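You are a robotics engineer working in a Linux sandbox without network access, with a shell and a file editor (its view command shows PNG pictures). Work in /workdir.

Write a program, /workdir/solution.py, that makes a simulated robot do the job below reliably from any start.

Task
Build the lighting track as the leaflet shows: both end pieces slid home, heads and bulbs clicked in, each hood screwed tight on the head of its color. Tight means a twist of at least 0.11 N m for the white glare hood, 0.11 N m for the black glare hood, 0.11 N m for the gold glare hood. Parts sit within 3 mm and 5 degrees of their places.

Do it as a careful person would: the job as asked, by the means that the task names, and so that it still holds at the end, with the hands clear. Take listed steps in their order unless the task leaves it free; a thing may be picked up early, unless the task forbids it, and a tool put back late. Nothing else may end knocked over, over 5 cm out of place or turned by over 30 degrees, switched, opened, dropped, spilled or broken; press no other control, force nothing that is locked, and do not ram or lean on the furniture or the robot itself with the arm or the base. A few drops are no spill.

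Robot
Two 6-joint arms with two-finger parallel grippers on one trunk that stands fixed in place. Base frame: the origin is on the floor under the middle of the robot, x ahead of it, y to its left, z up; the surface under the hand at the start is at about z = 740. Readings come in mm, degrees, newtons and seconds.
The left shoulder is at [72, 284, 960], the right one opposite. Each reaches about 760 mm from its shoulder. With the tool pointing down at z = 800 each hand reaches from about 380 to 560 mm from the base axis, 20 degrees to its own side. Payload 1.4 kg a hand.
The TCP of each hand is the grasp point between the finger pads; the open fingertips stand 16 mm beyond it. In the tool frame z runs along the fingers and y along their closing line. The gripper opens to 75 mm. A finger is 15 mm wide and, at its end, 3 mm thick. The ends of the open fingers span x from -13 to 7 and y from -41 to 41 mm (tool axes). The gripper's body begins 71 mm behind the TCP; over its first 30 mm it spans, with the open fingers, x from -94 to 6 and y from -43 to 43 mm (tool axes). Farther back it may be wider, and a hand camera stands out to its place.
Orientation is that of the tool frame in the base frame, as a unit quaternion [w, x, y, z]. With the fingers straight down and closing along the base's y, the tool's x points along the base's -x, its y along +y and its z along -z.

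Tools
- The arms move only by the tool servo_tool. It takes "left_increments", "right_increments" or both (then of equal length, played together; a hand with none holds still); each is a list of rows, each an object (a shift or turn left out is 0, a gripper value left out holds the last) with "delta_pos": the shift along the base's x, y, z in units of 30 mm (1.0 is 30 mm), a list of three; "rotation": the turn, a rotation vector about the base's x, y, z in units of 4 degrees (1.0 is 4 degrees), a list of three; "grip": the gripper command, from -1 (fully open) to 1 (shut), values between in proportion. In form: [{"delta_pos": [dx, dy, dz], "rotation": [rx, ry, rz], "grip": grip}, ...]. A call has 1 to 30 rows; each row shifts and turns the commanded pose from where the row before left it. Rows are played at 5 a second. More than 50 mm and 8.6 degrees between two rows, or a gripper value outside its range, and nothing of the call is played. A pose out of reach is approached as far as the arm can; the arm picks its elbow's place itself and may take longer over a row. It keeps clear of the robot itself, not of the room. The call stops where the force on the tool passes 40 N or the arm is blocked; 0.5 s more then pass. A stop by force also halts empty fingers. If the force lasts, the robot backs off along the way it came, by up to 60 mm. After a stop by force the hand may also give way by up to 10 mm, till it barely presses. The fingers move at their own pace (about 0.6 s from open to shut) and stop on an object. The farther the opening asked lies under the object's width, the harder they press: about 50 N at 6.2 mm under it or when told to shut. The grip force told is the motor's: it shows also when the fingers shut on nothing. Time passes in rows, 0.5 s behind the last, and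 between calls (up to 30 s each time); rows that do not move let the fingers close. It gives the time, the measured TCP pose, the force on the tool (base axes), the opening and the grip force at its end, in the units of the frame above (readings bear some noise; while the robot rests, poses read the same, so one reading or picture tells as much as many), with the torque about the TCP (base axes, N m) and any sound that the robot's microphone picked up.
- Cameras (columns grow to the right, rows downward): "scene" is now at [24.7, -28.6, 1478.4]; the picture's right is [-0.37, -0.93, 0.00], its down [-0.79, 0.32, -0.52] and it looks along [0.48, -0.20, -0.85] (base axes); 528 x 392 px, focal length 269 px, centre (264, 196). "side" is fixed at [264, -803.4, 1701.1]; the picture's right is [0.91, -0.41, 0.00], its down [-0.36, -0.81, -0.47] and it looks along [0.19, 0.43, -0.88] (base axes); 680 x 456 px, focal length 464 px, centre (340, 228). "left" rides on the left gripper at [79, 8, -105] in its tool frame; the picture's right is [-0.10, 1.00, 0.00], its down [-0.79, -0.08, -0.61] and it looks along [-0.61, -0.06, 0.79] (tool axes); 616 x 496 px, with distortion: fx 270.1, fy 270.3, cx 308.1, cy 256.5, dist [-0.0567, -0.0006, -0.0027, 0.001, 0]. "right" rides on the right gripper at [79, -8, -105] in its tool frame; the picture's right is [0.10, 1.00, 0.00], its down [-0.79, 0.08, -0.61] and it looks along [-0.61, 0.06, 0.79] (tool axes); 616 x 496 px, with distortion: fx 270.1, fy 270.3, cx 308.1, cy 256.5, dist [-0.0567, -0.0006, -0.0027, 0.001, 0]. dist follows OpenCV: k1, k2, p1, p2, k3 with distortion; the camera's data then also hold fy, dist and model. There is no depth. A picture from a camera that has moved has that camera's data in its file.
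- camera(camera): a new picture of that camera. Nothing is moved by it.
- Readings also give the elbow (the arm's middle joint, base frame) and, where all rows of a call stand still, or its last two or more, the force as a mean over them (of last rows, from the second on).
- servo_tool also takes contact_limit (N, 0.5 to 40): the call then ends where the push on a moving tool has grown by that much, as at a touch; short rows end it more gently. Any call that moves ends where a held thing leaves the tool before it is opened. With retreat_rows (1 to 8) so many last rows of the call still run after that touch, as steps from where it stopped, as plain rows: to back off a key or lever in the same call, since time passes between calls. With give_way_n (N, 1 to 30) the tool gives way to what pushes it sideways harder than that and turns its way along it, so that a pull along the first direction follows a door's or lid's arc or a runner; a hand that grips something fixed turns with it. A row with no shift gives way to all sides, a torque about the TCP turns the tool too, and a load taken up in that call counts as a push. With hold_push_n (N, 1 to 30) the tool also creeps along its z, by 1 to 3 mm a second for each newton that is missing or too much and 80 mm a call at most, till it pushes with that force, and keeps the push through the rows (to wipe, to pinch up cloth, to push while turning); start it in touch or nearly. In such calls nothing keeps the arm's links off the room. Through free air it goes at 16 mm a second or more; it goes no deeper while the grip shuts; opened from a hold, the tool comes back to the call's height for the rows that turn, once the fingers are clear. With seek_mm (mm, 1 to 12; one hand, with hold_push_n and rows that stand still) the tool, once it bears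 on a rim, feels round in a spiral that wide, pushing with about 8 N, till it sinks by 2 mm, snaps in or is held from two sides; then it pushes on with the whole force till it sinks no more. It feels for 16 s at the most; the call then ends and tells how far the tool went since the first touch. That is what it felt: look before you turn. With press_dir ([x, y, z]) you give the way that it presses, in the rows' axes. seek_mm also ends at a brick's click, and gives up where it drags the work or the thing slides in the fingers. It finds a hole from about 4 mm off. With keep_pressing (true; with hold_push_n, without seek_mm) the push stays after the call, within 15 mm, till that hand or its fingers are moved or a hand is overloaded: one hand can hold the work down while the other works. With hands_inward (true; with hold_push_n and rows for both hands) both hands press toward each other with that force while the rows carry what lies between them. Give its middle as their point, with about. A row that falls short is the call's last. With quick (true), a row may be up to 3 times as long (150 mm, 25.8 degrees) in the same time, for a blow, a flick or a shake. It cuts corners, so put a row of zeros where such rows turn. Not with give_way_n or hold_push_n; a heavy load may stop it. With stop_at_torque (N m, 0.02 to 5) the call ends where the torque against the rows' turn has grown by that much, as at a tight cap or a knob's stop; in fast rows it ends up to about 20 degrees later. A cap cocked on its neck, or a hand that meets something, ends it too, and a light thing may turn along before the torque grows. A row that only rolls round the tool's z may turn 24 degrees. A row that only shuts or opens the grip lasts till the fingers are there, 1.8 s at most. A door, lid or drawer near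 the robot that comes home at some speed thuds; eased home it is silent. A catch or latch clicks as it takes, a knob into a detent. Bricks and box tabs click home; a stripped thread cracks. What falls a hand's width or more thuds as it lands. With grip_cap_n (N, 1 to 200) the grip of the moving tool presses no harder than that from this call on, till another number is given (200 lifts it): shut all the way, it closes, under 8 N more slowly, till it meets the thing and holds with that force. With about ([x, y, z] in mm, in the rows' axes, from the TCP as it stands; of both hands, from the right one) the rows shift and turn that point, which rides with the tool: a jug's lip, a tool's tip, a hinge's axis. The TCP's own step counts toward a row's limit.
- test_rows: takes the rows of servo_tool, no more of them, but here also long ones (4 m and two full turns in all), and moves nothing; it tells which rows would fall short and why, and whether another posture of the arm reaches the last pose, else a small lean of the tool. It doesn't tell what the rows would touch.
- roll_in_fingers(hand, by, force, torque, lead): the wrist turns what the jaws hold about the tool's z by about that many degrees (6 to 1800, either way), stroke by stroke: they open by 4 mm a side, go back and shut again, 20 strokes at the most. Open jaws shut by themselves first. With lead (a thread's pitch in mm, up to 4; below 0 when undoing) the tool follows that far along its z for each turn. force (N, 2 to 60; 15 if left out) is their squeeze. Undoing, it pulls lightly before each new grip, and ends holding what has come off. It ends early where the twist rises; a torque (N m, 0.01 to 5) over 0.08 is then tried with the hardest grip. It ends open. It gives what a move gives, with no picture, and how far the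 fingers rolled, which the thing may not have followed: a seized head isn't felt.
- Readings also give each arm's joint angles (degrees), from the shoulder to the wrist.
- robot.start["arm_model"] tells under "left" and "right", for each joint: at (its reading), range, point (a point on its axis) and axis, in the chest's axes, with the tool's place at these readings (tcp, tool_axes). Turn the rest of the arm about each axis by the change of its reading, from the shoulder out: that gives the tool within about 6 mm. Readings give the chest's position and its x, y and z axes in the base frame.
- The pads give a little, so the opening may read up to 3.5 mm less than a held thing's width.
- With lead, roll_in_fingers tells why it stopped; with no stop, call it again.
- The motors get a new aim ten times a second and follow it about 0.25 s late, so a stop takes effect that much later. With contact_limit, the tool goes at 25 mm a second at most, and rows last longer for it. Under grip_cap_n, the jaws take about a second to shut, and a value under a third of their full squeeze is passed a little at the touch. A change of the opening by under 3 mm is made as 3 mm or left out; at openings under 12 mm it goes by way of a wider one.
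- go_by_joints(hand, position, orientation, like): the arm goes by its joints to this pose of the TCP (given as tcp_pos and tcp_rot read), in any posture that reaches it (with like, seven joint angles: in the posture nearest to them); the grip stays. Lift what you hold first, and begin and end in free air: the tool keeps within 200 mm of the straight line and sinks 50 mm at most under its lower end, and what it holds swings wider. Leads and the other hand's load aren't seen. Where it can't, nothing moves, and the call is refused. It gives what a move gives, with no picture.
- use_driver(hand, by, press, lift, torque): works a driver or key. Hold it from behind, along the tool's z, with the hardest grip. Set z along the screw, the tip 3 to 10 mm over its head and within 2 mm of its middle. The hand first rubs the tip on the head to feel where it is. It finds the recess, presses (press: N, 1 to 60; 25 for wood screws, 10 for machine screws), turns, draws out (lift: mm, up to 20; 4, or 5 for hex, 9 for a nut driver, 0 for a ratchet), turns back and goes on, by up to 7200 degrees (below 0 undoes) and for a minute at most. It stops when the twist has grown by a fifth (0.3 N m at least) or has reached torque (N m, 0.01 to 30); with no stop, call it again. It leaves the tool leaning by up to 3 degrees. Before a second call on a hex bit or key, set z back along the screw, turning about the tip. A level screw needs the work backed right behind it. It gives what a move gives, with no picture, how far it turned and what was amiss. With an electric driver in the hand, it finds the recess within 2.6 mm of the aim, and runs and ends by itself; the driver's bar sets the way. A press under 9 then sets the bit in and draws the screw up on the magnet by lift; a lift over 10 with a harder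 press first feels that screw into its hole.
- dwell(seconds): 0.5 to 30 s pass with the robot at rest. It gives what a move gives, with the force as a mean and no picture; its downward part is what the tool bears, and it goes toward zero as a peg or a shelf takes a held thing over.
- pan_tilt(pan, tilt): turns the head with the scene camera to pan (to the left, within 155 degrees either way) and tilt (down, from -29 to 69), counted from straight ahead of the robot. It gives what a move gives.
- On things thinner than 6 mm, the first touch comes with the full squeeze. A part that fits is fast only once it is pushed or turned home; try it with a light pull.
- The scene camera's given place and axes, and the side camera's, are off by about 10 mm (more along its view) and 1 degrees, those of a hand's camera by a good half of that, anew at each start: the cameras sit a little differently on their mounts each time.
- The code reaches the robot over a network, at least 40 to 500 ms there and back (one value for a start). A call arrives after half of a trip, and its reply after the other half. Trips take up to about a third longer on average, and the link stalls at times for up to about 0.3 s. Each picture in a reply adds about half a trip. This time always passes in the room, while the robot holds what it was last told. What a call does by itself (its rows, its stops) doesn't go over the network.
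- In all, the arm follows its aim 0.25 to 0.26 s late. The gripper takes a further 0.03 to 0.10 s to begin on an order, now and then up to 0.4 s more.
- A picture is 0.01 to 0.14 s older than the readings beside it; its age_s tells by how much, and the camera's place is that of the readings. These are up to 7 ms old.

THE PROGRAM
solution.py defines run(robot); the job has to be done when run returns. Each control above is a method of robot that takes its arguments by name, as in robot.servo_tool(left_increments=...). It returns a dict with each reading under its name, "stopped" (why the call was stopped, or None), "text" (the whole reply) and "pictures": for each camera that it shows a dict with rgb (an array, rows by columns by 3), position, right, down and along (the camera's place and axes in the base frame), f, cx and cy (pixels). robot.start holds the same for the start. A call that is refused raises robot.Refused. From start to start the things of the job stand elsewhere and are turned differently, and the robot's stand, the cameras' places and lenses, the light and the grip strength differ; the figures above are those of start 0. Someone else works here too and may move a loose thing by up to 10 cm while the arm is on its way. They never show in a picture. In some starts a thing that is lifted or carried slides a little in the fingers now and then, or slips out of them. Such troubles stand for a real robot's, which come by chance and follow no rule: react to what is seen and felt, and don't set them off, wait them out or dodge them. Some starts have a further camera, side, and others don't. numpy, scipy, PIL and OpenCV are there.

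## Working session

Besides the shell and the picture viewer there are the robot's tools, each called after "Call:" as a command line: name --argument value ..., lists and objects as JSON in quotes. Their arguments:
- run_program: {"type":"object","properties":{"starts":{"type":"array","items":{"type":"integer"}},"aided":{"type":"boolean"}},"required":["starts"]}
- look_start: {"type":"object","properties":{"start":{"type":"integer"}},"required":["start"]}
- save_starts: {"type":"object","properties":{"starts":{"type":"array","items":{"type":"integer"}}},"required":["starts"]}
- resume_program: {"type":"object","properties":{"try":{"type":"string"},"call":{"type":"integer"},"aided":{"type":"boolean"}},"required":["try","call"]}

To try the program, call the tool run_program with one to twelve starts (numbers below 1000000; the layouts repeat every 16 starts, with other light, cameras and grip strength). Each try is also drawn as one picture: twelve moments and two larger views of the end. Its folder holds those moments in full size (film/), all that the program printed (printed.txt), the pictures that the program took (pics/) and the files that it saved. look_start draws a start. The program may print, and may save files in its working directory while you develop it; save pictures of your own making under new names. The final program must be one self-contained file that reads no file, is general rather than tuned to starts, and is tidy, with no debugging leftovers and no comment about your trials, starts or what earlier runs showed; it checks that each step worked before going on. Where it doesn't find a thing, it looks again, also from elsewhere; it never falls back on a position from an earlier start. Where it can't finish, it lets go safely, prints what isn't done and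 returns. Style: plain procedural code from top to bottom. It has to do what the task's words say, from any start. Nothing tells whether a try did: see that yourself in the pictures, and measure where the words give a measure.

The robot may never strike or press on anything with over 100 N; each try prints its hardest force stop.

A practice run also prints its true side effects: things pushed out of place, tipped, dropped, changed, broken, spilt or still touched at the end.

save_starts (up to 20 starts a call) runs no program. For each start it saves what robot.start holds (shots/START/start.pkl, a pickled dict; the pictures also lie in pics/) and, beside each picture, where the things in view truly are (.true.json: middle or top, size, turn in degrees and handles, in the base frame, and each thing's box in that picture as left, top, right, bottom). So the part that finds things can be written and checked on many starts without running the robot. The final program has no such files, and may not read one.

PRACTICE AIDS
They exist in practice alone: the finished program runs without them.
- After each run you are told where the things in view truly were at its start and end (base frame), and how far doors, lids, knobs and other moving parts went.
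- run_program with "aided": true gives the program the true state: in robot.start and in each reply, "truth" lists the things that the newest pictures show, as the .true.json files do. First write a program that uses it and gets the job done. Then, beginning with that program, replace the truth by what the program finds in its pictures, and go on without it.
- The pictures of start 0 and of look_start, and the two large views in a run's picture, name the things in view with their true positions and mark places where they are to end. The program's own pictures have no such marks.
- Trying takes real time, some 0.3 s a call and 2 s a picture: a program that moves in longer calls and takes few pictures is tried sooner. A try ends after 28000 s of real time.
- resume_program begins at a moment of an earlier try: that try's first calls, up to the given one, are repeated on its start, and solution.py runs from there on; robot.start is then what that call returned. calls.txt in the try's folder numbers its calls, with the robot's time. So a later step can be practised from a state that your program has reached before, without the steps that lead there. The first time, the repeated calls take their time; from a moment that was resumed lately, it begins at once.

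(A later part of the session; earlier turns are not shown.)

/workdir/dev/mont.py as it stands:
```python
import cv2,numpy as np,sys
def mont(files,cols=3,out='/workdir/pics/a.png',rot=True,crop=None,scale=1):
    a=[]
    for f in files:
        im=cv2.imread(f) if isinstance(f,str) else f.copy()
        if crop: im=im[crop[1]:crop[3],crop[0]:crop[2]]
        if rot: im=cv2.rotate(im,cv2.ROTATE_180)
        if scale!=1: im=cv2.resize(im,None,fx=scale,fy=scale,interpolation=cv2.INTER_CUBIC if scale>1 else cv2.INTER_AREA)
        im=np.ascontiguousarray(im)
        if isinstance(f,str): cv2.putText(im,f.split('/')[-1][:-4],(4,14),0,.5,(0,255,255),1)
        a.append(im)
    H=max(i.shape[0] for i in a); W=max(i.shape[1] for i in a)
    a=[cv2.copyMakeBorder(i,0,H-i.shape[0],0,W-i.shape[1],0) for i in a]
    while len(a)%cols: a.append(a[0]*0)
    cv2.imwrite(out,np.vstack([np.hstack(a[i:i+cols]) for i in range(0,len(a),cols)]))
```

```bash
cd /workdir; cat src/s03_vision.py src/s04_calibration.py; cat dev/devlog.py dev/full.py dev/ed.py
```

```text
# ---------------------------------------------------------------- pictures
# A thing is a dict with its name, kind, colour, model and pose T (None while it is not found).

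THINGS = {}
TABLE_COLOUR = {}   # for each camera
TONES = ('white', 'black', 'gold', 'wood', 'table')


def known_things(*left_out):
    return [t for t in THINGS.values() if t['T'] is not None and not any(t is o for o in left_out)]


def project(view, points):
    """Pixels and depths of points."""
    X = (np.asarray(points, float) - place(view['T'])) @ view['T'][:3, :3]
    return view['centre'] + view['f'] * X[..., :2] / np.maximum(X[..., 2:], 1), X[..., 2]


def ray(view, pixels):
    xy = (np.asarray(pixels, float) - view['centre']) / view['f']
    return unit(np.concatenate([xy, np.ones(xy.shape[:-1] + (1,))], -1) @ view['T'][:3, :3].T)


def on_level(view, pixels, z):
    r = ray(view, pixels)
    return place(view['T']) + r * ((z - view['T'][2, 3]) / np.minimum(r[..., 2], -0.01))[..., None]


def sample(image, pixels):
    h, w = image.shape[:2]
    u = np.clip(np.round(pixels), 0, [w - 1, h - 1]).astype(int)
    return image[u[..., 1], u[..., 0]]


def in_sight(view, points):
    pixels, depth = project(view, points)
    return (depth > 20) & sample(view['clear'], pixels)


def ramp(x, low, high):
    return np.clip(2 * (x - low) / (high - low) - 1, -1, 1)


def sort_tones(view):
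    """How well each pixel suits each tone, from -100 to 100; colours count against the table's."""
    image = cv2.GaussianBlur(view['rgb'].astype(np.float32), (0, 0), 0.9) + 3
    colour = np.log(np.dstack([image[..., 0] / image[..., 1], image[..., 1] / image[..., 2], image.mean(2)]))
    if view['camera'] not in TABLE_COLOUR:
        spots = np.stack(grid(np.arange(220, 800, 8), np.arange(-700, 700, 8), TABLE), -1)
        seen = sample(colour, project(view, spots[in_sight(view, spots)])[0])
        ruddy = seen[:, 0] - seen[:, 1]
        TABLE_COLOUR[view['camera']] = np.median(seen[ruddy > np.percentile(ruddy, 85) - 0.12], 0).astype(np.float32)
    red, yellow, light = np.moveaxis(colour - TABLE_COLOUR[view['camera']], -1, 0)
    plain = ramp(yellow, 0.2, 0.13)
    grey = np.minimum(ramp(red, -0.08, -0.16), plain)
    tones = [np.minimum(grey, ramp(light, -0.8, -0.3)),
             np.maximum(np.minimum(grey, ramp(light, 0, -0.4)), np.minimum(ramp(light, -0.9, -1.4), ramp(yellow, 0.5, 0.3))),
             ramp(yellow, 0.42, 0.62),
             np.minimum(ramp(yellow, 0.09, 0.16), ramp(yellow, 0.65, 0.5)),
             np.minimum(np.minimum(-grey, plain), ramp(light, -1.4, -0.9))]
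    view['tones'] = {name: (100 * t).astype(np.int8) for name, t in zip(TONES, tones)}


def make_view(picture, camera):
    """A picture without lens distortion, with the camera's pose as the robot gives it."""
    rgb, f = np.ascontiguousarray(picture['rgb']), picture['f']
    centre = np.array([picture['cx'], picture['cy']]) - 0.5
    inside = np.ones(rgb.shape[:2], np.uint8)
    if picture.get('dist') is not None:
        lens = np.array([[f, 0, centre[0]], [0, picture['fy'], centre[1]], [0, 0, 1]])
        centre = centre + [30, 25]
        straight = np.array([[f, 0, centre[0]], [0, f, centre[1]], [0, 0, 1]])
        maps = cv2.initUndistortRectifyMap(lens, np.array(picture['dist'], float), None, straight,
                                           (rgb.shape[1] + 60, rgb.shape[0] + 50), cv2.CV_32FC1)
        rgb = cv2.remap(rgb, *maps, cv2.INTER_CUBIC, borderMode=cv2.BORDER_REPLICATE)
        inside = cv2.remap(inside, *maps, cv2.INTER_NEAREST)
    inside = cv2.erode(inside, np.ones((7, 7), np.uint8), borderValue=0) > 0
    axes = Rotation.from_matrix(np.c_[picture['right'], picture['down'], picture['along']]).as_matrix()
    return dict(camera=camera, rgb=rgb, f=f, centre=centre, inside=inside, clear=inside, T=pose(axes, picture['position']))


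def polygon(view, corners):
    """The picture of a convex body, cut off close to the camera; None if it lies behind."""
    pixels, depth = project(view, corners)
    depth = depth - 12
    if depth.min() > 0:
        return pixels
    if depth.max() <= 0:
        return None
    i, j = grid(np.nonzero(depth > 0)[0], np.nonzero(depth <= 0)[0])
    cuts = corners[i] + (corners[j] - corners[i]) * (depth[i] / (depth[i] - depth[j]))[:, None]
    return project(view, np.vstack([corners[depth > 0], cuts]))[0]


def paint(canvas, view, shape, T, inks, origin=0.0, scale=1.0):
    """Paints a model's solids from back to front, each tone with its ink."""
    eye = (place(view['T']) - place(T)) @ T[:3, :3]
    solids = sorted(shape['solids'], key=lambda s: -abs((s['hull'][0, 2] + s['hull'][-1, 2]) / 2 - eye[2]))
    patches = [(s['hull'], s['tone']) for s in solids]
    patches += [(m['edges'][:, :3], m['tone']) for m in shape['marks'] if m['facing'] * (eye[2] - m['edges'][0, 2]) > 0]
    for corners, tone in patches:
        pixels = polygon(view, apply(T, corners))
        if pixels is not None:
            points = np.round(((pixels - origin + 0.5) * scale - 0.5) * 16).astype(np.int32)
            cv2.fillConvexPoly(canvas, cv2.convexHull(points), inks[tone], cv2.LINE_8, 4)


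def mask_gripper(view):
    covered = np.zeros(view['inside'].shape, np.uint8)
    paint(covered, view, gripper_model(view['width']), view['tool'], {'black': 1})
    view['clear'] = view['inside'] & (cv2.dilate(covered, np.ones((7, 7), np.uint8)) == 0)


def evidence(view, others):
    """For each tone, how far each pixel speaks for a thing of that tone that is not one of the others."""
    explained = np.zeros(view['clear'].shape, bool)
    for tone in TONES[:4]:
        inks = {t: int(t in (tone, 'any') or (t, tone) == ('white', 'black')) for t in (*TONES, 'any')}
        covered = np.zeros(explained.shape, np.uint8)
        for other in others:
            if any(inks[s['tone']] for s in other['model']['solids']):
                paint(covered, view, other['model'], other['T'], inks)
        explained |= (cv2.dilate(covered, np.ones((5, 5), np.uint8)) > 0) & (view['tones'][tone] > -30)
    return {tone: np.where(explained, np.float32(-0.15), view['tones'][tone] * np.float32(0.01)) * view['clear']
            for tone in TONES[:4]}


def match(view, maps, shape, poses, reach, detail=45):
    """Swings each pose about the camera by up to reach pixels to suit the picture; gives them best first, with scores."""
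    tones = sorted({s['tone'] for s in [*shape['solids'], *shape['marks']]} - {'any'})
    inks = {t: tuple(float(t == name) for name in tones) for t in (*tones, 'any')}
    size = np.array(view['clear'].shape[::-1])
    pixels = project(view, apply(poses, shape['hull']))[0].reshape(-1, 2)
    low, high = np.clip(pixels.min(0) - 1, -reach, size), np.clip(pixels.max(0) + 1, 0, size + reach)
    step = max(1, int(round((high - low).max() / detail)))
    slide, low = int(np.ceil(reach / step)), np.floor(low).astype(int)
    cells = np.maximum(np.ceil((high - low) / step).astype(int), 2)
    move = np.float32([[1, 0, slide * step - low[0]], [0, 1, slide * step - low[1]]])
    field = np.dstack([cv2.resize(cv2.warpAffine(maps[t], move, tuple((cells + 2 * slide) * step), flags=cv2.INTER_NEAREST),
                                  tuple(cells + 2 * slide), interpolation=cv2.INTER_AREA) for t in tones])
    found, scores = [], []
    for T in poses:
        canvas = np.zeros((2 * cells[1], 2 * cells[0], len(tones)), np.float32)
        paint(canvas, view, shape, T, inks, low, 2 / step)
        table = cv2.matchTemplate(field, cv2.resize(canvas, tuple(cells), interpolation=cv2.INTER_AREA), cv2.TM_CCORR)
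        _, score, _, where = cv2.minMaxLoc(table)
        middle = (low + high) / 2
        target = middle + (np.array(where) - slide) * step
        eye = offset(place(view['T']))
        swing = np.degrees(np.cross(ray(view, middle), ray(view, target)))
        found.append(nudged(eye, np.r_[0, 0, 0, swing]) @ inverse(eye) @ T)
        scores.append(score * step ** 2)
    order = np.argsort(scores)[::-1]
    return np.array(found)[order], np.array(scores)[order]


def edge_points(view, points, directions):
    """Pixels and picture normals of edge points; those seen end-on are left out."""
    pixels, depth = project(view, points)
    along = project(view, points + 0.5 * directions)[0] - pixels
    keep = length(along) * depth / view['f'] > 0.12
    return dict(X=points[keep], pixels=pixels[keep], depth=depth[keep], normal=unit(along[keep])[:, ::-1] * [1, -1])


def visible_edges(view, shape, T, others):
    eye = apply(inverse(T), place(view['T']))
    points, directions = outline(shape, eye)
    X = apply(T, points)
    keep = np.nonzero(in_sight(view, X))[0]
    if len(keep):
        keep = keep[~hidden(shape, eye, points[keep])]
    for other in others:
        back = inverse(other['T'])
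        sight = place(other['T']) - place(view['T'])
        aside = length(np.cross(sight, unit(place(T) - place(view['T']))))
        if len(keep) and aside < other['model']['radius'] + shape['radius']:
            keep = keep[~hidden(other['model'], apply(back, place(view['T'])), apply(back, X[keep]), 0.3)]
    return edge_points(view, X[keep], directions[keep] @ T[:3, :3].T)


def search_edges(view, edges, reach):
    """For each edge point, the way in pixels to the likeliest edge across it, and that edge's weight."""
    if 'smooth' not in view:
        view['smooth'] = cv2.GaussianBlur(view['rgb'].astype(np.float32), (0, 0), 0.7)
    steps = np.arange(-np.ceil(reach) - 2, np.ceil(reach) + 2.1, 0.5)
    normal = edges['normal']
    profile = 0
    for aside in (-1.3, 0, 1.3):
        line = (edges['pixels'] + aside * normal[:, ::-1] * [-1, 1])[:, None] + steps[:, None] * normal[:, None]
        profile = profile + cv2.remap(view['smooth'], line.astype(np.float32), None, cv2.INTER_LINEAR,
                                      borderMode=cv2.BORDER_REPLICATE) / 3
    slope = length(profile[:, 2:] - profile[:, :-2])
    steps, middle = steps[2:-2], slope[:, 1:-1]
    strength = middle * np.clip(np.sqrt(90 / (profile[:, 2:-2].mean(2) + 10)), 0.8, 1.6)
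    peak = (middle >= slope[:, :-2]) & (middle > slope[:, 2:]) & (strength > 3.5)
    score = peak * np.minimum(strength, 25) ** 0.7 * np.exp(-0.5 * (steps / (0.6 * reach)) ** 2)
    i, j = np.arange(len(score)), score.argmax(1)
    a, b, c = slope[i, j], slope[i, j + 1], slope[i, j + 2]
    weight = (score[i, j] > 0) * np.clip(strength[i, j] / 14, 0, 1) ** 2
    return np.where(weight > 0, steps[j] + 0.25 * (a - c) / np.minimum(a - 2 * b + c, -1e-6), 0), weight


def edge_equations(view, edges, reach, origin):
    """Normal equations for a nudge about origin that lays the edges on the picture's, and how many lie on it now."""
    if not len(edges['X']):
        return np.zeros((6, 6)), np.zeros(6), np.zeros(3)
    miss, weight = search_edges(view, edges, reach)
    off = abs(miss) / np.maximum(0.9, 0.8 * view['f'] / edges['depth'])
    hits = np.array([np.sqrt(weight) @ (off < 1), len(miss), np.sqrt(weight) @ np.exp(-3 * off ** 2)])
    weight = weight / (1 + (miss / (0.25 * reach + 0.1)) ** 2) ** 2 * np.minimum(1, view['f'] / edges['depth'])
    xy, normal = (edges['pixels'] - view['centre']) / view['f'], edges['normal']
    pull = (np.c_[normal, -(normal * xy).sum(1)] * (view['f'] / edges['depth'])[:, None]) @ view['T'][:3, :3].T
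    J = np.c_[pull, np.radians(np.cross(edges['X'] - origin, pull))]
    return J.T @ (J * weight[:, None]), J.T @ (weight * miss), hits


def fit_edges(view, shape, T, prior, stiffness, others, reaches=(6, 4, 3, 2, 2)):
    """Lays the model's edges on the picture, held towards the prior pose with the given 6x6 stiffness."""
    for reach in reaches:
        H, b, hits = edge_equations(view, visible_edges(view, shape, T, others), reach, place(T))
        T = nudged(T, np.linalg.solve(H + stiffness, b - stiffness @ between(prior, T)))
    return dict(T=T, info=H, support=hits[0] / max(hits[1], 1), closeness=hits[2] / max(hits[1], 1), count=hits[1])


def fit_jointly(views, shape, T, stiffness, others, reaches=(7, 5, 3, 2, 2)):
    """Like fit_edges for several views, each of which may see the thing a little off, as its camera's pose is."""
    slack, prior, local = spring(1.5, 1.5, 1.5, 0.4, 0.4, 0.4), T, [T] * len(views)
    for reach in reaches:
        terms = [edge_equations(v, visible_edges(v, shape, L, others), reach, place(L)) for v, L in zip(views, local)]
        H, b, hits = (np.array(column) for column in zip(*terms))
        b = b[..., None] + H @ between(T, np.array(local))[..., None]
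        give = np.linalg.inv(H + slack)
        info = (slack @ give @ H).sum(0)
        step = np.linalg.solve(info + stiffness, (slack @ give @ b).sum(0)[:, 0] - stiffness @ between(prior, T))
        local = nudged(T, (give @ (b + slack @ step[:, None]))[..., 0])
        T = nudged(T, step)
    return dict(T=T, info=info, local=local, support=hits[:, 0].sum() / max(hits[:, 1].sum(), 1), count=hits[:, 1].sum())


def spring(*spreads):
    """Stiffness for given spreads: three in mm, then three in degrees."""
    return np.diag(1 / np.square(spreads, dtype=float))


def agreement(view, maps, shape, T):
    """The summed evidence under the model's picture, and the number of pixels that tell."""
    inks = {t: i + 1 for i, t in enumerate(TONES[:4])}
    canvas = np.zeros(view['clear'].shape, np.uint8)
    paint(canvas, view, shape, T, {**inks, 'any': 0})
    values = np.concatenate([maps[t][canvas == inks[t]] for t in inks])
    return np.array([values.sum(), (abs(values) > 0.2).sum(), len(values)])


# ---------------------------------------------------------------- calibration

ERROR_SPREAD = np.r_[20, 20, 10, 1.5, 1.5, 2, [3.0] * 6, 0.4 * SAG + 1e-3, [5.0] * 3, [0.35] * 3]
ARM = {h: dict(errors=np.zeros(24), covariance=np.diag(ERROR_SPREAD ** 2), sightings=[], fingers=None) for h in HANDS}
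FINGER_EDGES = ([(6.5, 2.93, 13), (6.45, 7.45, -12), (6.6, 10.09, -19), (6.75, 23.6, -52)],
                [(-6.5, 0.1, 13), (-19.3, 0.1, -2), (-47.6, 2.06, -33)])


def true_camera(hand, q, errors):
    return true_tool(hand, q, errors) @ camera_mount(hand, errors)


def pose_view(view):
    """Gives a hand's view the pose that the arm's calibration tells."""
    hand = view['camera']
    view['tool'] = true_tool(hand, view['q'], ARM[hand]['errors'])
    view['T'] = view['tool'] @ camera_mount(hand, ARM[hand]['errors'])
    mask_gripper(view)


def fit_fingers(view):
    """Finds where the camera sits on the hand from the outline of the open fingers."""
    hand = view['camera']
    lines = [(line_edge(a, b, UP, UP, step=2), s, s * (1 - 2 * k)) for k, edge in enumerate(FINGER_EDGES)
             for a, b in zip(edge, edge[1:]) for s in (1, -1)]
    points = np.vstack([(e[:, :3] + [0, view['width'] / 2, 0]) * [1, s, 1] for e, s, _ in lines])
    directions = np.vstack([e[:, 3:6] * [1, s, 1] * outward for e, s, outward in lines])
    nominal = camera_mount(hand, np.zeros(24))
    local = {**view, 'T': nominal}
    red = cv2.GaussianBlur(np.log(view['rgb'][..., 0] + np.float32(10)), (0, 0), 1.4)
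    rise = np.dstack([cv2.Sobel(red, -1, 1, 0), cv2.Sobel(red, -1, 0, 1)]) / 8
    edges = edge_points(local, points[::2], directions[::2])
    moves = np.stack(grid(*[np.arange(-14, 14.1, 1.0)] * 3), -1)
    contrast = (sample(rise, project(local, edges['X'] - moves[:, None])[0]) * edges['normal']).sum(-1)
    local['T'] = offset(moves[np.clip(contrast, 0, 0.08).mean(1).argmax()]) @ nominal
    stiffness = spring(*ERROR_SPREAD[18:])
    for reach in (4, 3, 2, 2, 1.5):
        H, b, hits = edge_equations(local, edge_points(local, points, directions), reach, place(local['T']))
        local['T'] = nudged(local['T'], np.linalg.solve(H + stiffness, -b - stiffness @ between(nominal, local['T'])))
    best = ARM[hand]['fingers']
    if hits[0] / hits[1] > (best['support'] if best else 0.5):
        ARM[hand]['fingers'] = dict(support=hits[0] / hits[1], step=between(nominal, local['T']),
                                    weight=whitener(H, [0.25] * 3 + [0.05] * 3))


def whitener(info, floor):
    """Weights for a pose measured with the given information, and never better than the floor."""
    covariance = np.linalg.inv(info + 1e-6 * np.eye(6)) + np.diag(np.square(floor))
    return np.linalg.inv(np.linalg.cholesky(covariance))


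def solve_arm(hand):
    arm, track = ARM[hand], THINGS['track']['T']

    def misfit(errors):
        terms = [errors / ERROR_SPREAD]
        if arm['fingers']:
            terms.append(arm['fingers']['weight'] @ (errors[18:] - arm['fingers']['step']))
        if arm['sightings']:
            q, camera, seen, weight = (np.array(column) for column in zip(*arm['sightings']))
            expected = camera @ inverse(true_camera(hand, q, errors)) @ track
            terms.append((weight @ between(seen, expected)[..., None]).ravel())
        return np.concatenate(terms)

    result = least_squares(misfit, arm['errors'], x_scale=ERROR_SPREAD, loss='soft_l1', f_scale=3)
    arm['errors'], arm['covariance'] = result.x, np.linalg.inv(result.jac.T @ result.jac)


def camera_spread(hand, q):
    """Covariance of the camera's pose at the joint angles q, as the calibration stands."""
    arm = ARM[hand]
    moved = true_camera(hand, q[..., None, :], arm['errors'] + np.diag(ERROR_SPREAD) * 0.01)
    J = between(true_camera(hand, q, arm['errors'])[..., None, :, :], moved) / (0.01 * ERROR_SPREAD[:, None])
    return np.swapaxes(J, -1, -2) @ arm['covariance'] @ J + np.diag([0.5] * 3 + [0.02] * 3)


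def sight_track(view):
    """Finds the track in a hand's view and adds that to the arm's calibration."""
    hand, track = view['camera'], THINGS['track']
    spread = camera_spread(hand, view['q'])
    cameras = nudged(view['T'], RANDOM.multivariate_normal(np.zeros(6), 1.5 * spread, 60))
    poses = view['T'] @ inverse(cameras) @ track['T']
    middles = project(view, place(poses))[0]
    reach = min(3 * middles.std(0).max() + 4, 70)
    maps = evidence(view, [])
    for shrink in (0.5, 0.25, 0.12):
        best = match(view, maps, track['model'], poses, reach, detail=110)[0][:4]
        cameras = nudged(view['T'], RANDOM.multivariate_normal(np.zeros(6), shrink ** 2 * spread, (12, 4)))
        poses, reach = np.concatenate([best, (view['T'] @ inverse(cameras) @ best).reshape(-1, 4, 4)]), reach * 0.5 + 2
    fits = [fit_edges(view, track['model'], T, T, spring(15, 15, 15, 3, 3, 3), [], (8, 6, 4, 3, 2, 2)) for T in best]
    fit = max(fits, key=lambda f: f['support'])
    if fit['support'] > 0.5 and fit['count'] > 120:
        ARM[hand]['sightings'].append((view['q'], view['T'], fit['T'], whitener(0.3 * fit['info'], [0.7] * 3 + [0.1] * 3)))
        solve_arm(hand)
        pose_view(view)
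        return True
    return False


def find_track(view):
    """Finds the track on its board in the head camera's picture."""
    track = THINGS['track']
    x, y = np.meshgrid(np.arange(150, 900, 5.0), np.arange(-900, 900, 5.0))
    pixels = project(view, np.dstack([x, y, 0 * x + TABLE + 20]))[0].astype(np.float32)
    maps = evidence(view, [])
    above = np.dstack([cv2.remap(m, pixels, None, cv2.INTER_LINEAR)
                       for m in (maps['wood'], np.maximum(maps['white'], maps['black']), view['tones']['table'] * np.float32(0.01))])
    candidates = []
    for yaw in range(-45, 46, 3):
        u, v = np.meshgrid(np.arange(-300, 301, 5.0), np.arange(-300, 301, 5.0))
        local = abs(apply(rz(-yaw), np.dstack([u, v, 0 * u])))
        rail, board, margin = ((local[..., 0] < a) & (local[..., 1] < b) for a, b in ((18, TRACK_HALF), (37.5, 280), (52, 295)))
        kernel = np.dstack([board & ~rail, 2 * rail, margin & ~board]).astype(np.float32)
        score = sum(cv2.filter2D(above[..., k], -1, kernel[..., k], borderType=cv2.BORDER_CONSTANT) for k in range(3))
        i = np.unravel_index(score.argmax(), score.shape)
        candidates.append((score[i] / kernel.sum(), x[i], y[i], yaw))
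    score, x, y, yaw = max(candidates)
    if score < 0.25:
        return False
    T = shift(x, y, TABLE) @ rz(yaw)
    track['T'] = fit_edges(view, track['model'], T, T, spring(8, 8, 0.01, 0.01, 0.01, 2), [], (2, 2, 1.5))['T']
    return True


# ---- development logging
import pickle, time, os
LOG = []; VIEWS = []; BASE_CALLS = [0]; NOTES = []
_command = command
def command(name, **arguments):
    reply = _command(name, **arguments)
    LOG.append((name, arguments, {k: v for k, v in reply.items() if k != 'pictures'}))
    return reply
_look = look
def look(hand):
    v = _look(hand)
    v['call'] = BASE_CALLS[0] + len(LOG); v['poses'] = {n: (t['T'], t['fitted']) for n, t in THINGS.items()}
    v['load'] = ARM[hand]['load'] and ARM[hand]['load']['name']; v['hold'] = ARM[hand]['hold']; v['pinch'] = ARM[hand].get('pinch'); v['truth'] = ROBOT['reading'].get('truth')
    VIEWS.append(slim(v)); return v
def slim(view):
    v = {k: v for k, v in view.items() if k not in ('smooth', 'tones', 'zone', 'rgb', 'inside', 'clear')}
    v['png'] = cv2.imencode('.png', view['rgb'])[1]; return v
def fat(v):
    if 'rgb' not in v:
        v['rgb'] = cv2.imdecode(v['png'], 1); v['inside'] = SCENE['lens', v['camera']]['inside']; mask_gripper(v)
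    return v
def state():
    things = {n: {k: v for k, v in t.items() if k not in ('model', 'base')} for n, t in THINGS.items()}
    arms = {h: {**a, 'load': a.get('load') and a['load']['name']} for h, a in ARM.items()}
    return dict(things=things, arms=arms, SCENE=SCENE, TC=TABLE_COLOUR, call=BASE_CALLS[0] + len(LOG))
def checkpoint(name, **extra):
    pickle.dump({**state(), 'extra': extra}, open(f'ck_{name}.pkl', 'wb')); note('ck', name, ROBOT['reading']['time'])
def restore(robot, path):
    S = pickle.load(open(path, 'rb')) if isinstance(path, str) else path
    if robot: ROBOT.update(robot=robot, reading=robot.start)
    THINGS.clear(); add_things()
    for n, t in S['things'].items(): THINGS[n].update({k: v for k, v in t.items() if k != 'seat'})
    for h, a in S['arms'].items(): ARM[h].update({'heard': '', **a}); ARM[h]['load'] = a['load'] and THINGS[a['load']]
    SCENE.update(S['SCENE']); TABLE_COLOUR.update(S['TC']); BASE_CALLS[0] = S['call']
    return S.get('extra')
def save_log():
    pickle.dump(dict(log=LOG, views=VIEWS, state=state(), notes=NOTES), open('log.pkl', 'wb'))
def brief(reply, hand):
    t = reply['text']; lines = [l for l in t.split('\n') if not l.startswith(('left_', 'right_', 'chest', 'head pan', 'time', 'left joints', 'right joints'))]
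    return f"w={reply[hand + '_width']} F={np.round(reply[hand + '_contact_force']).astype(int)} {reply['stopped'] or ''} " + ' '.join(lines)[:330]
np.set_printoptions(precision=1, suppress=True, linewidth=170)
def look_at(hand, point, direction, dist):
    n = 30000; d = unit(unit(direction) + RANDOM.normal(0, .25, (n, 3))); r = dist * RANDOM.uniform(.9, 1.8, n); eye = point + d * r[:, None]
    z = unit(-d + RANDOM.normal(0, .35, (n, 3))); x = unit(np.cross(z, RANDOM.normal(0, 1, (n, 3))))
    cams = pose(np.stack([x, np.cross(z, x), z], -1), eye); tools = cams @ inverse(camera_mount(hand, ARM[hand]['errors']))
    q = joints_for(hand, tools); loc = apply(inverse(cams), point)
    ok = np.nonzero((joint_margin(q) > 4) & (abs(loc[:, 0] / loc[:, 2]) < .7) & (loc[:, 1] / loc[:, 2] > -.7) & (loc[:, 1] / loc[:, 2] < -.05) & (loc[:, 2] > 0))[0]
    ok = ok[arm_room(hand, q[ok])[:, 0] > 15]
    i = ok[np.argmin(angle_between(d[ok], direction) / 15 + r[ok] / dist * 2)]
    travel(hand, q[i]); return look(hand)
def note(*a):
    NOTES.append((BASE_CALLS[0] + len(LOG), *a))
    if VERBOSE[0]: print(' ', *[np.round(x, 1) if isinstance(x, (float, np.ndarray)) else x for x in a])
VERBOSE = [False]
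def mark(thing, what, **extra):
    checkpoint(thing['name'].replace(' ', '') + '_' + what, **extra)

_print = print
def print(*a, **k):
    if a and isinstance(a[0], str) and a[0].startswith(('Trying', 'Giving', 'While')):
        note('setback', a[0]); _print(f'[{BASE_CALLS[0] + len(LOG)}]', a[0].replace('Trying again: ', ''))
    else: _print(*a, **k)
_run = run
def run(robot):
    t0 = time.time()
    try:
        _run(robot)
    finally:
        save_log(); print(f'real {time.time() - t0:.0f} s, cpu {time.process_time():.0f} s, {len(VIEWS)} views')
_survey = survey
def survey(robot):
    _survey(robot); command('dwell', seconds=0.5); checkpoint('survey')
_install = install
def install(thing):
    _install(thing); checkpoint(thing['name'].replace(' ', '') + '_done')
_advance = advance
def advance(thing):
    try:
        _advance(thing)
    except Setback:
        raise
    except Exception:
        import traceback
        _print('BUG', traceback.format_exc()[-700:]); raise Setback('bug')
def edit(path, *pairs):
    path = __import__('glob').glob(f'/workdir/src/{path}*.py')[0]
    s = open(path).read()
    for old, new in zip(pairs[::2], pairs[1::2]):
        assert s.count(old) == 1, (path, s.count(old), old[:80])
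        s = s.replace(old, new)
    open(path, 'w').write(s)
def redefine(path, name, text):
    import re
    path = __import__('glob').glob(f'/workdir/src/{path}*.py')[0]
    s = open(path).read()
    m = re.search(r'^def ' + name + r'\(.*?(?=\n\n\n|\n*\Z)', s, re.S | re.M)
    assert m, name
    new = text.strip('\n')
    s = s[:m.start()] + new + s[m.end():] if new else s[:m.start()].rstrip('\n') + s[m.end():]
    open(path, 'w').write(s)
```

```bash
cd /workdir; ls runs/ | tail -15; cat dev/lib.py; cat dev/notes.py dev/t47.py dev/show.py
```

```text
026_start2
026_start3
026_start6
027_start1
027_start10
027_start11
027_start12
027_start13
027_start2
027_start3
027_start4
027_start5
027_start6
027_start7
027_start9
import pickle,sys,time,glob,json
sys.path.insert(0,'/workdir/dev')
for _f in sorted(glob.glob('/workdir/src/s[0-9]*.py')): exec(compile(open(_f).read(),_f,'exec'))
from mont import mont
np.set_printoptions(precision=2,suppress=True,linewidth=170)
def reset():
    THINGS.clear(); TABLE_COLOUR.clear()
    for h in HANDS: ARM[h].update(errors=np.zeros(24),covariance=np.diag(ERROR_SPREAD**2),sightings=[],fingers=None)
def old_views(run):
    log=pickle.load(open(f'/workdir/runs/{run}/log.pkl','rb')); V=[]; last=None
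    for name,kw,rep in log:
        if 'left_tcp_pos' in rep: last=rep
        if name=='camera':
            h=kw['camera']; v=make_view(rep['pictures'][h],h); v['truth']=rep.get('truth'); v['rep']=last
            if h in HANDS: v.update(q=np.delete(last[h+'_joint angles'],2),width=last[h+'_width'])
            V.append(v)
    return V,log
def draw(v,things,scale=1.5,gain=1.4,others=None):
    im=cv2.resize(np.clip(v['rgb'][...,::-1]*gain,0,255).astype(np.uint8),None,fx=scale,fy=scale,interpolation=cv2.INTER_CUBIC)
    for t in things:
        e=visible_edges(v,t['model'],t['T'],[o for o in things if o is not t])
        for p in e['pixels']: cv2.circle(im,tuple(np.round(((p+.5)*scale-.5)*8).astype(int)),5,(0,255,0),-1,cv2.LINE_AA,3)
    return im
def load_survey(run):
    D=pickle.load(open(f'/workdir/runs/{run}/log.pkl','rb')); E=D['extra']; reset()
    ARM.update(E['ARM']); THINGS.update(E['THINGS']); SCENE.update(E['SCENE']); TABLE_COLOUR.update(E['TC'])
    for t in THINGS.values(): t['model']=make_model(t['kind'],t['colour'])
    for v in E['views']+[E['head']]: sort_tones(v)
    return E['views'],E['head'],D
def truth_of(D):
    out={}
    for rep in [D['start']]+[r for _,_,r in D['log']]:
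        for t in rep.get('truth') or []:
            key=t['name'] if 'spot' not in t['name'] else t['name']+str(round(t['centre'][0]/20))+str(round(t['centre'][1]/20))
            out[key]=t
    return list(out.values())
def compare(D,verbose=True):
    tr=[t for t in truth_of(D) if 'centre' in t]
    alias=lambda n:{'bulb':'spot bulb'}.get(n[:-2],n.replace(' head',' track head').replace(' hood',' glare hood') if 'block' not in n else n)
    P=[];out=[]
    for t in THINGS.values():
        if t['kind'] in('track',): continue
        c=[u for u in tr if u['name']==alias(t['name'])]
        if t['T'] is None: out.append((t,None)); continue
        if not c: continue
        u=min(c,key=lambda u:length(np.array(u['centre'])-place(t['T']))); out.append((t,u))
        if t['kind']!='leaflet' and length(np.array(u['centre'])-place(t['T']))<60: P.append(np.r_[place(t['T']),u['centre']])
    P=np.array(P); f=lambda p:(apply(shift(p[0],p[1],0)@rz(p[2]),P[:,:3])-P[:,3:])[:,:2].ravel()
    p=least_squares(f,np.zeros(3),loss='soft_l1',f_scale=2).x; F=shift(p[0],p[1],0)@rz(p[2])
    for t,u in out:
        if u is None: print('   MISSING',t['name']); continue
        T=F@t['T']; e=place(T)-u['centre']; tilt=np.degrees(np.arccos(np.clip(T[2,2],-1,1))); yaw=np.degrees(np.arctan2(T[1,0],T[0,0])); d=t.get('dbg',{})
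        dy=0 if t['kind'] in ROUND else (yaw-u['yaw']+90)%180-90 if 'block' in t['kind'] else (yaw-u['yaw']+180)%360-180
        bad=abs(e[1])>15 if t['kind']=='leaflet' else (length(e)>4.5 or abs(tilt-u['tilt'])>3 or abs(dy)>4 or d.get('support',0)<.55)
        if verbose or bad: print('  ','BAD' if bad else '   ',f"{t['name']:11s} e={e.round(1)} tilt {tilt:.0f}/{u['tilt']} dyaw {dy:.0f} sup {d.get('support',0):.2f} pur {d.get('purity',0):.2f} sc {d.get('score',0):.0f}")
    return F
def load_found(s):
    import os
    f=f'/workdir/dev/found{s}.pkl'; V,H,D=load_survey(f'007_start{s}')
    if not os.path.exists(f):
        TABLE_COLOUR.clear()
        for v in V: sort_tones(v)
        find_leaflet(V); find_things(V); pickle.dump({n:t['T'] for n,t in THINGS.items()},open(f,'wb'))
    THINGS.clear(); add_things()
    for n,T in pickle.load(open(f,'rb')).items(): THINGS[n]['T']=T
    return V,H,D
ORDER=['power feed','end cap']+[c+' head' for c in COLOURS]+[f'bulb {i}' for i in (1,2,3)]+[c+' hood' for c in COLOURS]
exec(open('/workdir/dev/devlog.py').read()); np.set_printoptions(precision=2,suppress=True,linewidth=170)
def load_run(run):
    D=pickle.load(open(f'/workdir/runs/{run}/log.pkl','rb')); restore(None,D['state']); return D
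def at_view(v):
    fat(v)
    for n,(T,f) in v['poses'].items(): THINGS[n].update(T=T,fitted=f)
    for h in HANDS: ARM[h].update(load=None,hold=None)
    if v['load']: ARM[v['camera']].update(load=THINGS[v['load']],hold=v['hold']); THINGS[v['load']]['T']=v['tool']@v['hold']
    sort_tones(v)
def show(V,cols=4,scale=.75,gain=1.4,overlay=True):
    ims=[]
    for v in V:
        at_view(v); im=draw(v,[t for t in known_things() if t['kind']!='leaflet'] if overlay else [],scale,gain); im=cv2.rotate(im,cv2.ROTATE_180); cv2.putText(im,f"{v['call']} {v['camera']}",(5,18),0,.6,(0,255,255),2); ims.append(im)
    mont(ims,cols,rot=False)
def zoom(v,p,things=(),h=40,s=6,gain=1.3):
    c=project(v,p)[0]; c0=np.round(c).astype(int)-h
    M=np.float32([[s,0,-c0[0]*s+s/2-.5],[0,s,-c0[1]*s+s/2-.5]]); im=cv2.warpAffine(np.clip(v['rgb'][...,::-1]*gain,0,255).astype(np.uint8),M,(2*h*s,2*h*s),flags=cv2.INTER_CUBIC)
    for t in things:
        for q in visible_edges({**v,'clear':v['inside']},t['model'],t['T'],[o for o in things if o is not t])['pixels']: cv2.circle(im,tuple(np.round((q-c0+.5)*s-.5).astype(int)),1,(0,255,0),-1)
    return im
import pickle,sys,numpy as np
np.set_printoptions(precision=1,suppress=True,linewidth=200)
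D=pickle.load(open(f'/workdir/runs/{sys.argv[1]}/log.pkl','rb')); kinds=sys.argv[2].split(',') if len(sys.argv)>2 and sys.argv[2]!='all' else None
lo,hi=(int(sys.argv[3]),int(sys.argv[4])) if len(sys.argv)>4 else (0,1e9)
for n in D['notes']:
    if (kinds is None or n[1] in kinds) and lo<=n[0]<=hi: print(*[round(float(x),2) if isinstance(x,float) else x for x in n])
# end-piece entries: notes + truth
import pickle,sys,numpy as np
np.set_printoptions(precision=1,suppress=True,linewidth=200)
run,lo,hi,name=sys.argv[1],int(sys.argv[2]),int(sys.argv[3]),sys.argv[4]
D=pickle.load(open(f'/workdir/runs/{run}/log.pkl','rb')); N={}
for n in D['notes']: N.setdefault(n[0],[]).append(n[1:])
for i,(n,kw,r) in enumerate(D['log']):
    c=i+1
    if not lo<=c<=hi: continue
    t=[f"{[int(x) for x in u['centre']]} y{u['yaw']:.0f} t{u['tilt']}" for u in r.get('truth') or [] if name in u['name']]
    h='left' if 'left_increments' in kw else 'right'
    print(c,n[:3],*t,np.round(r[h+'_contact_force']).astype(int) if n=='servo_tool' else '',r.get('heard') or '',r.get('stopped') or '',*[' '.join(str(round(float(x),2) if isinstance(x,float) else x) for x in m) for m in N.get(c,[])])
exec(open('/workdir/dev/lib.py').read())
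D=load_run(sys.argv[1]); V=D['views']; sel=eval('V['+sys.argv[2]+']') if ':' in sys.argv[2] else [v for v in V if v['call'] in eval('['+sys.argv[2]+']')]
show(sel,int(sys.argv[3]) if len(sys.argv)>3 else 4,float(sys.argv[4]) if len(sys.argv)>4 else .72,overlay=len(sys.argv)<6)
```

```bash
cd /workdir; for d in runs/027_*; do echo "== $d"; grep -v '^$' $d/printed.txt | cut -c1-140 | head -24; done
```

```text
== runs/027_start1
[78] the power feed does not enter the track.
[214] the black head is not where it was.
[235] the black head is not where it was.
[518] the white hood is not between the fingers.
[524] the white hood is not where it was.
[620] the white hood is not where it was.
[632] the white hood is not where it was.
[665] no way to take the white hood to its place.
[665] no way to take the white hood to its place.
[665] no way to take the white hood to its place.
[665] no way to take the white hood to its place.
[665] no way to take the white hood to its place.
[665] Giving up: the white hood could not be fitted.
Not done: white hood, black hood, gold hood.
real 2368 s, cpu 160 s, 147 views
== runs/027_start10
[242] the bulb 1 is not where it was.
The lighting track is built.
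real 2780 s, cpu 102 s, 108 views
== runs/027_start11
[199] the hand has met something.
The lighting track is built.
real 2879 s, cpu 101 s, 118 views
== runs/027_start12
[71] the power feed is not where it was.
[86] the hand has met something.
[239] Giving up: the power feed could not be fitted.
Not done: power feed, end cap, white head, black head, gold head, bulb 1, bulb 2, bulb 3, white hood, black hood, gold hood.
real 1281 s, cpu 376 s, 73 views
== runs/027_start13
[548] the black hood slipped out of the fingers.
[736] the gold hood slipped out of the fingers.
The lighting track is built.
real 2767 s, cpu 95 s, 113 views
== runs/027_start2
[238] the white head does not go in.
[288] no clear way.
[404] the bulb 1 is not where it was.
The lighting track is built.
real 3302 s, cpu 131 s, 131 views
== runs/027_start3
[533] the black hood sits badly in the fingers.
[671] the gold hood is not where it was.
The lighting track is built.
real 2648 s, cpu 93 s, 107 views
== runs/027_start4
The lighting track is built.
real 2409 s, cpu 87 s, 99 views
== runs/027_start5
[103] the power feed does not enter the track.
[254] the hand has met something.
The lighting track is built.
real 2654 s, cpu 94 s, 113 views
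== runs/027_start6
[121] the end cap is not fast in its place.
[129] the end cap sits badly in the fingers.
The lighting track is built.
real 2678 s, cpu 101 s, 105 views
== runs/027_start7
[108] the power feed does not enter the track.
[272] the end cap does not enter the track.
The lighting track is built.
real 2980 s, cpu 120 s, 157 views
== runs/027_start9
[149] the power feed does not enter the track.
[216] the power feed does not enter the track.
[434] the white head does not go in.
The lighting track is built.
real 3757 s, cpu 114 s, 154 views
```

```bash
cd /workdir; export OMP_NUM_THREADS=1; python dev/t47.py 027_start1 205 250 "black track head" | cut -c1-170; python dev/show.py 027_start1 "214,235" 2 1.1
```

```text
205 ser [660, 369, 769] y97 t87 [ 2 -1 15]   press 12 [-0.2  0.3  4.   0.1 -0.4 -0.1] 
206 ser [660, 369, 769] y97 t87 [-4  2 17]   press 15 [ 0.8  0.1  4.1  0.3 -0.  -0.1] 
207 ser [660, 369, 769] y97 t87 [ 3 -3 18] snap  press 18 [-0.9  2.5 -0.8  0.4 -0.2 -0.1] snap
208 ser [660, 369, 769] y97 t87 [ 3 -3 -4]  
209 ser [660, 369, 769] y97 t87 [ 5 -5 -2]  
210 ser [660, 369, 769] y97 t87 [ 1  0 -3]  
211 cam [660, 369, 769] y97 t87    seat 0.7 269.0 [-0.4 -0.5 -0.  -0.3 -0.2 -0.4] ck whitehead_done 445.1 leg black head left 11.21 True 46.8
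212 ser [660, 369, 769] y97 t87 [ 1  0 -2]  
213 ser [660, 369, 769] y97 t87 [0 0 3]  
214 cam [660, 369, 769] y97 t87    setback Trying again: the black head is not where it was.
215 ser [660, 369, 769] y97 t87 [ 2  0 -2]  
216 cam [660, 369, 769] y97 t87   
217 ser [660, 369, 769] y97 t87 [ 6 -1  0]  
218 cam [660, 369, 769] y97 t87   
219 ser [660, 369, 769] y97 t87 [ 0  2 -1]  
220 ser [660, 369, 769] y97 t87 [-2  4 -2]  
221 pan [660, 369, 769] y97 t87   
222 cam [660, 369, 769] y97 t87   
223 ser [660, 369, 769] y97 t87 [ 0  0 -1]  
224 ser [660, 369, 769] y97 t87 [ 0 -2  1]  
225 cam [660, 369, 769] y97 t87   
226 ser [660, 369, 769] y97 t87 [-2  5 -4]  
227 ser [660, 369, 769] y97 t87 [-6 -2 -2]  
228 cam [660, 369, 769] y97 t87   
229 ser [660, 369, 769] y97 t87 [-3  1 -2]  
230 cam [660, 369, 769] y97 t87   
231 ser [660, 369, 769] y97 t87 [-1  1  2]  
232 cam [660, 369, 769] y97 t87    leg black head left 8.56 True 42.85
233 ser [660, 369, 769] y97 t87 [-2  1  0]  
234 ser [660, 369, 769] y97 t87 [0 0 2]  
235 cam [660, 369, 769] y97 t87    setback Trying again: the black head is not where it was.
236 ser [660, 369, 769] y97 t87 [6 0 1]  
237 cam [660, 369, 769] y97 t87   
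238 ser [660, 369, 769] y97 t87 [-10   4  -1]  
239 cam [660, 369, 769] y97 t87    leg black head left 10.58 True 37.66
240 ser [660, 369, 769] y97 t87 [-6  3  0]  
241 ser [660, 369, 769] y97 t87 [3 1 2]  
242 cam [660, 369, 769] y97 t87   
243 ser [660, 369, 769] y97 t87 [-11   0   1]  
244 cam [660, 369, 769] y97 t87   
245 ser [660, 369, 769] y97 t87 [-11  -2   1]  
246 ser [660, 370, 769] y97 t87 [3 1 3]  
247 ser [642, 368, 815] y97 t88 [ 3  1 -3]  
248 cam [642, 368, 815] y97 t88    hold 0.82
249 ser [284, 47, 815] y30 t75 [1 0 2]  
250 cam [284, 47, 815] y30 t75   
```

View /workdir/pics/a.png

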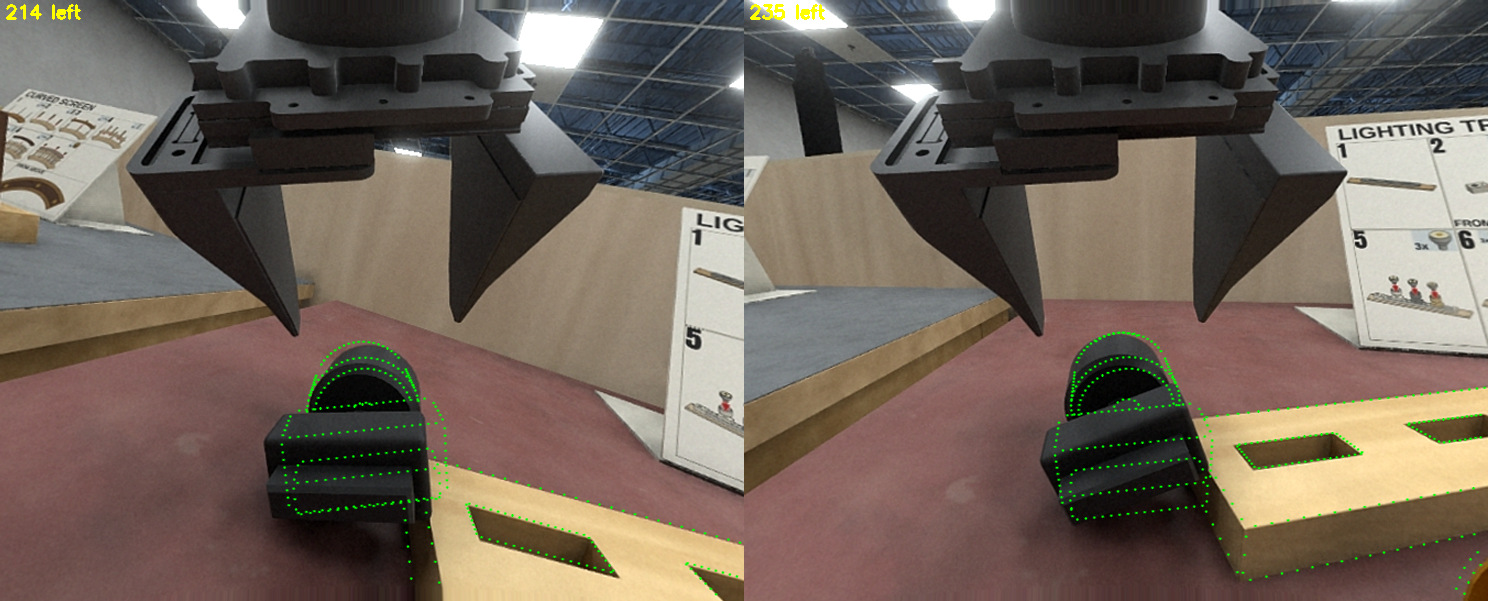

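```bash
cd /workdir; export OMP_NUM_THREADS=1; python dev/t47.py 027_start2 275 300 "black track head" | cut -c1-170; cat dev/t32.py; cat dev/t15.py
```

```text
275 cam [523, 0, 768] y1 t84    seat 0.73 288.0 [-0.3 -0.4 -0.  -0.3 -0.7 -0.2] ck whitehead_done 590.6 leg black head right 4.99 False 31.64
276 ser [523, 0, 768] y1 t84 [ 1 -3  2]  
277 ser [523, 0, 768] y1 t84 [ 0 -2 -2]  
278 ser [523, 0, 768] y1 t84 [-10  -2   1]  
279 ser [523, 0, 768] y1 t84 [1 1 1]  
280 cam [523, 0, 768] y1 t84   
281 ser [523, 0, 768] y1 t84 [10  2 -4]  
282 cam [523, 0, 768] y1 t84   
283 ser [523, 0, 768] y1 t84 [-6 -1  2]  
284 ser [523, 0, 768] y1 t84 [-4 -1 -1]  
285 ser [523, 0, 768] y1 t84 [-5 -2 -1]  
286 ser [525, -1, 770] y1 t83 [-10  -4   0]  
287 ser [528, -12, 820] y1 t83 [ 6  2 -3]  
288 cam [528, -12, 820] y1 t83    hold 0.86 setback Trying again: no clear way.
289 ser [530, -12, 824] y1 t83 [-8 -2 -2]  
290 ser [531, -17, 843] y1 t83 [-8 -2  0]  
291 cam [531, -17, 843] y1 t83   
292 ser [297, -16, 820] y60 t73 [ 1 -1  1]  
293 cam [297, -16, 820] y60 t73   
294 ser [289, -15, 769] y60 t73 [-3 -2  0]  
295 ser [285, -13, 766] y60 t74 [ 0 -1  1]  
296 ser [285, -13, 766] y60 t74 [-1 -1  1]  
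297 ser [285, -13, 766] y60 t74 [ 0  0 -3]  
298 cam [285, -13, 766] y60 t74    leg black head right 1.42 False 29.0
299 ser [285, -13, 766] y60 t74 [ 4  3 -2]  
300 ser [285, -13, 766] y60 t74 [-6 -1  2]  
exec(open('/workdir/dev/lib.py').read())
def at_call(D,call):
    base=D['state']['call']-len(D['log'])
    ROBOT['reading']=[r for _,_,r in D['log'][:call-base] if 'left_tcp_pos' in r][-1]
    at_view([v for v in D['views'] if v['call']<=call][-1])
def who(h,q):
    arm=ARM[h]; T=true_tool(h,q,arm['errors'])[None]; out=[]
    for o in obstacles_for(h,arm['load']):
        a=room(T,hand_points(h,width_of(h)),[o],0)[0]; b=room((arm_base(h,arm['errors'])@arm_frames(h,q)[3])[None],np.array([[0,0,0,45.0],[0,0,-60,40]]),[o],0)[0]
        if min(a,b)<30: out.append(f"{o.get('name','chest')} {a:.0f}/{b:.0f}")
    return out
if __name__=='__main__':
    for run,call in eval(sys.argv[1]):
        D=load_run(run); at_call(D,call)
        for h in HANDS:
            q=joints_of(h); goal=nominal_joints(h, shift(150, 580 * SIDE[h], 1010) @ rz(72 * SIDE[h]) @ DOWN)
            print(run,call,h,q.round(),place(tool_of(h)).round(),arm_room(h,q[None]),who(h,q),'route',route(h,goal) is not None)
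exec(open('/workdir/dev/lib.py').read())
for s in sys.argv[1:]:
    load_found(s); t0=time.time(); out=[]
    for n in ORDER:
        th=THINGS[n]; txt=n+':'
        for _ in range(6):
            try: t,leg=next_leg(th)
            except Setback as e:
                txt+=' FAIL(take %s, fit %s)'%([round(grasp_costs(h,th,th['T'][None],obstacles_for(h,th)).min(),1) for h in HANDS],[round(home_costs(h,th,obstacles_for(h,th)).min(),1) for h in HANDS]); break
            txt+=f" {'' if t is th else '['+t['name']+']'}{leg['hand'][0]}{leg['cost']:.0f}"
            if leg['rest'] is None: break
            t['T']=leg['rest']
        th.update(T=home_of(th),fitted=True); out.append(txt.replace('np.float64',''))
    print('start',s,place(THINGS['track']['T'])[:2].round(),round(time.time()-t0),'s |',' | '.join(out),flush=True)
```

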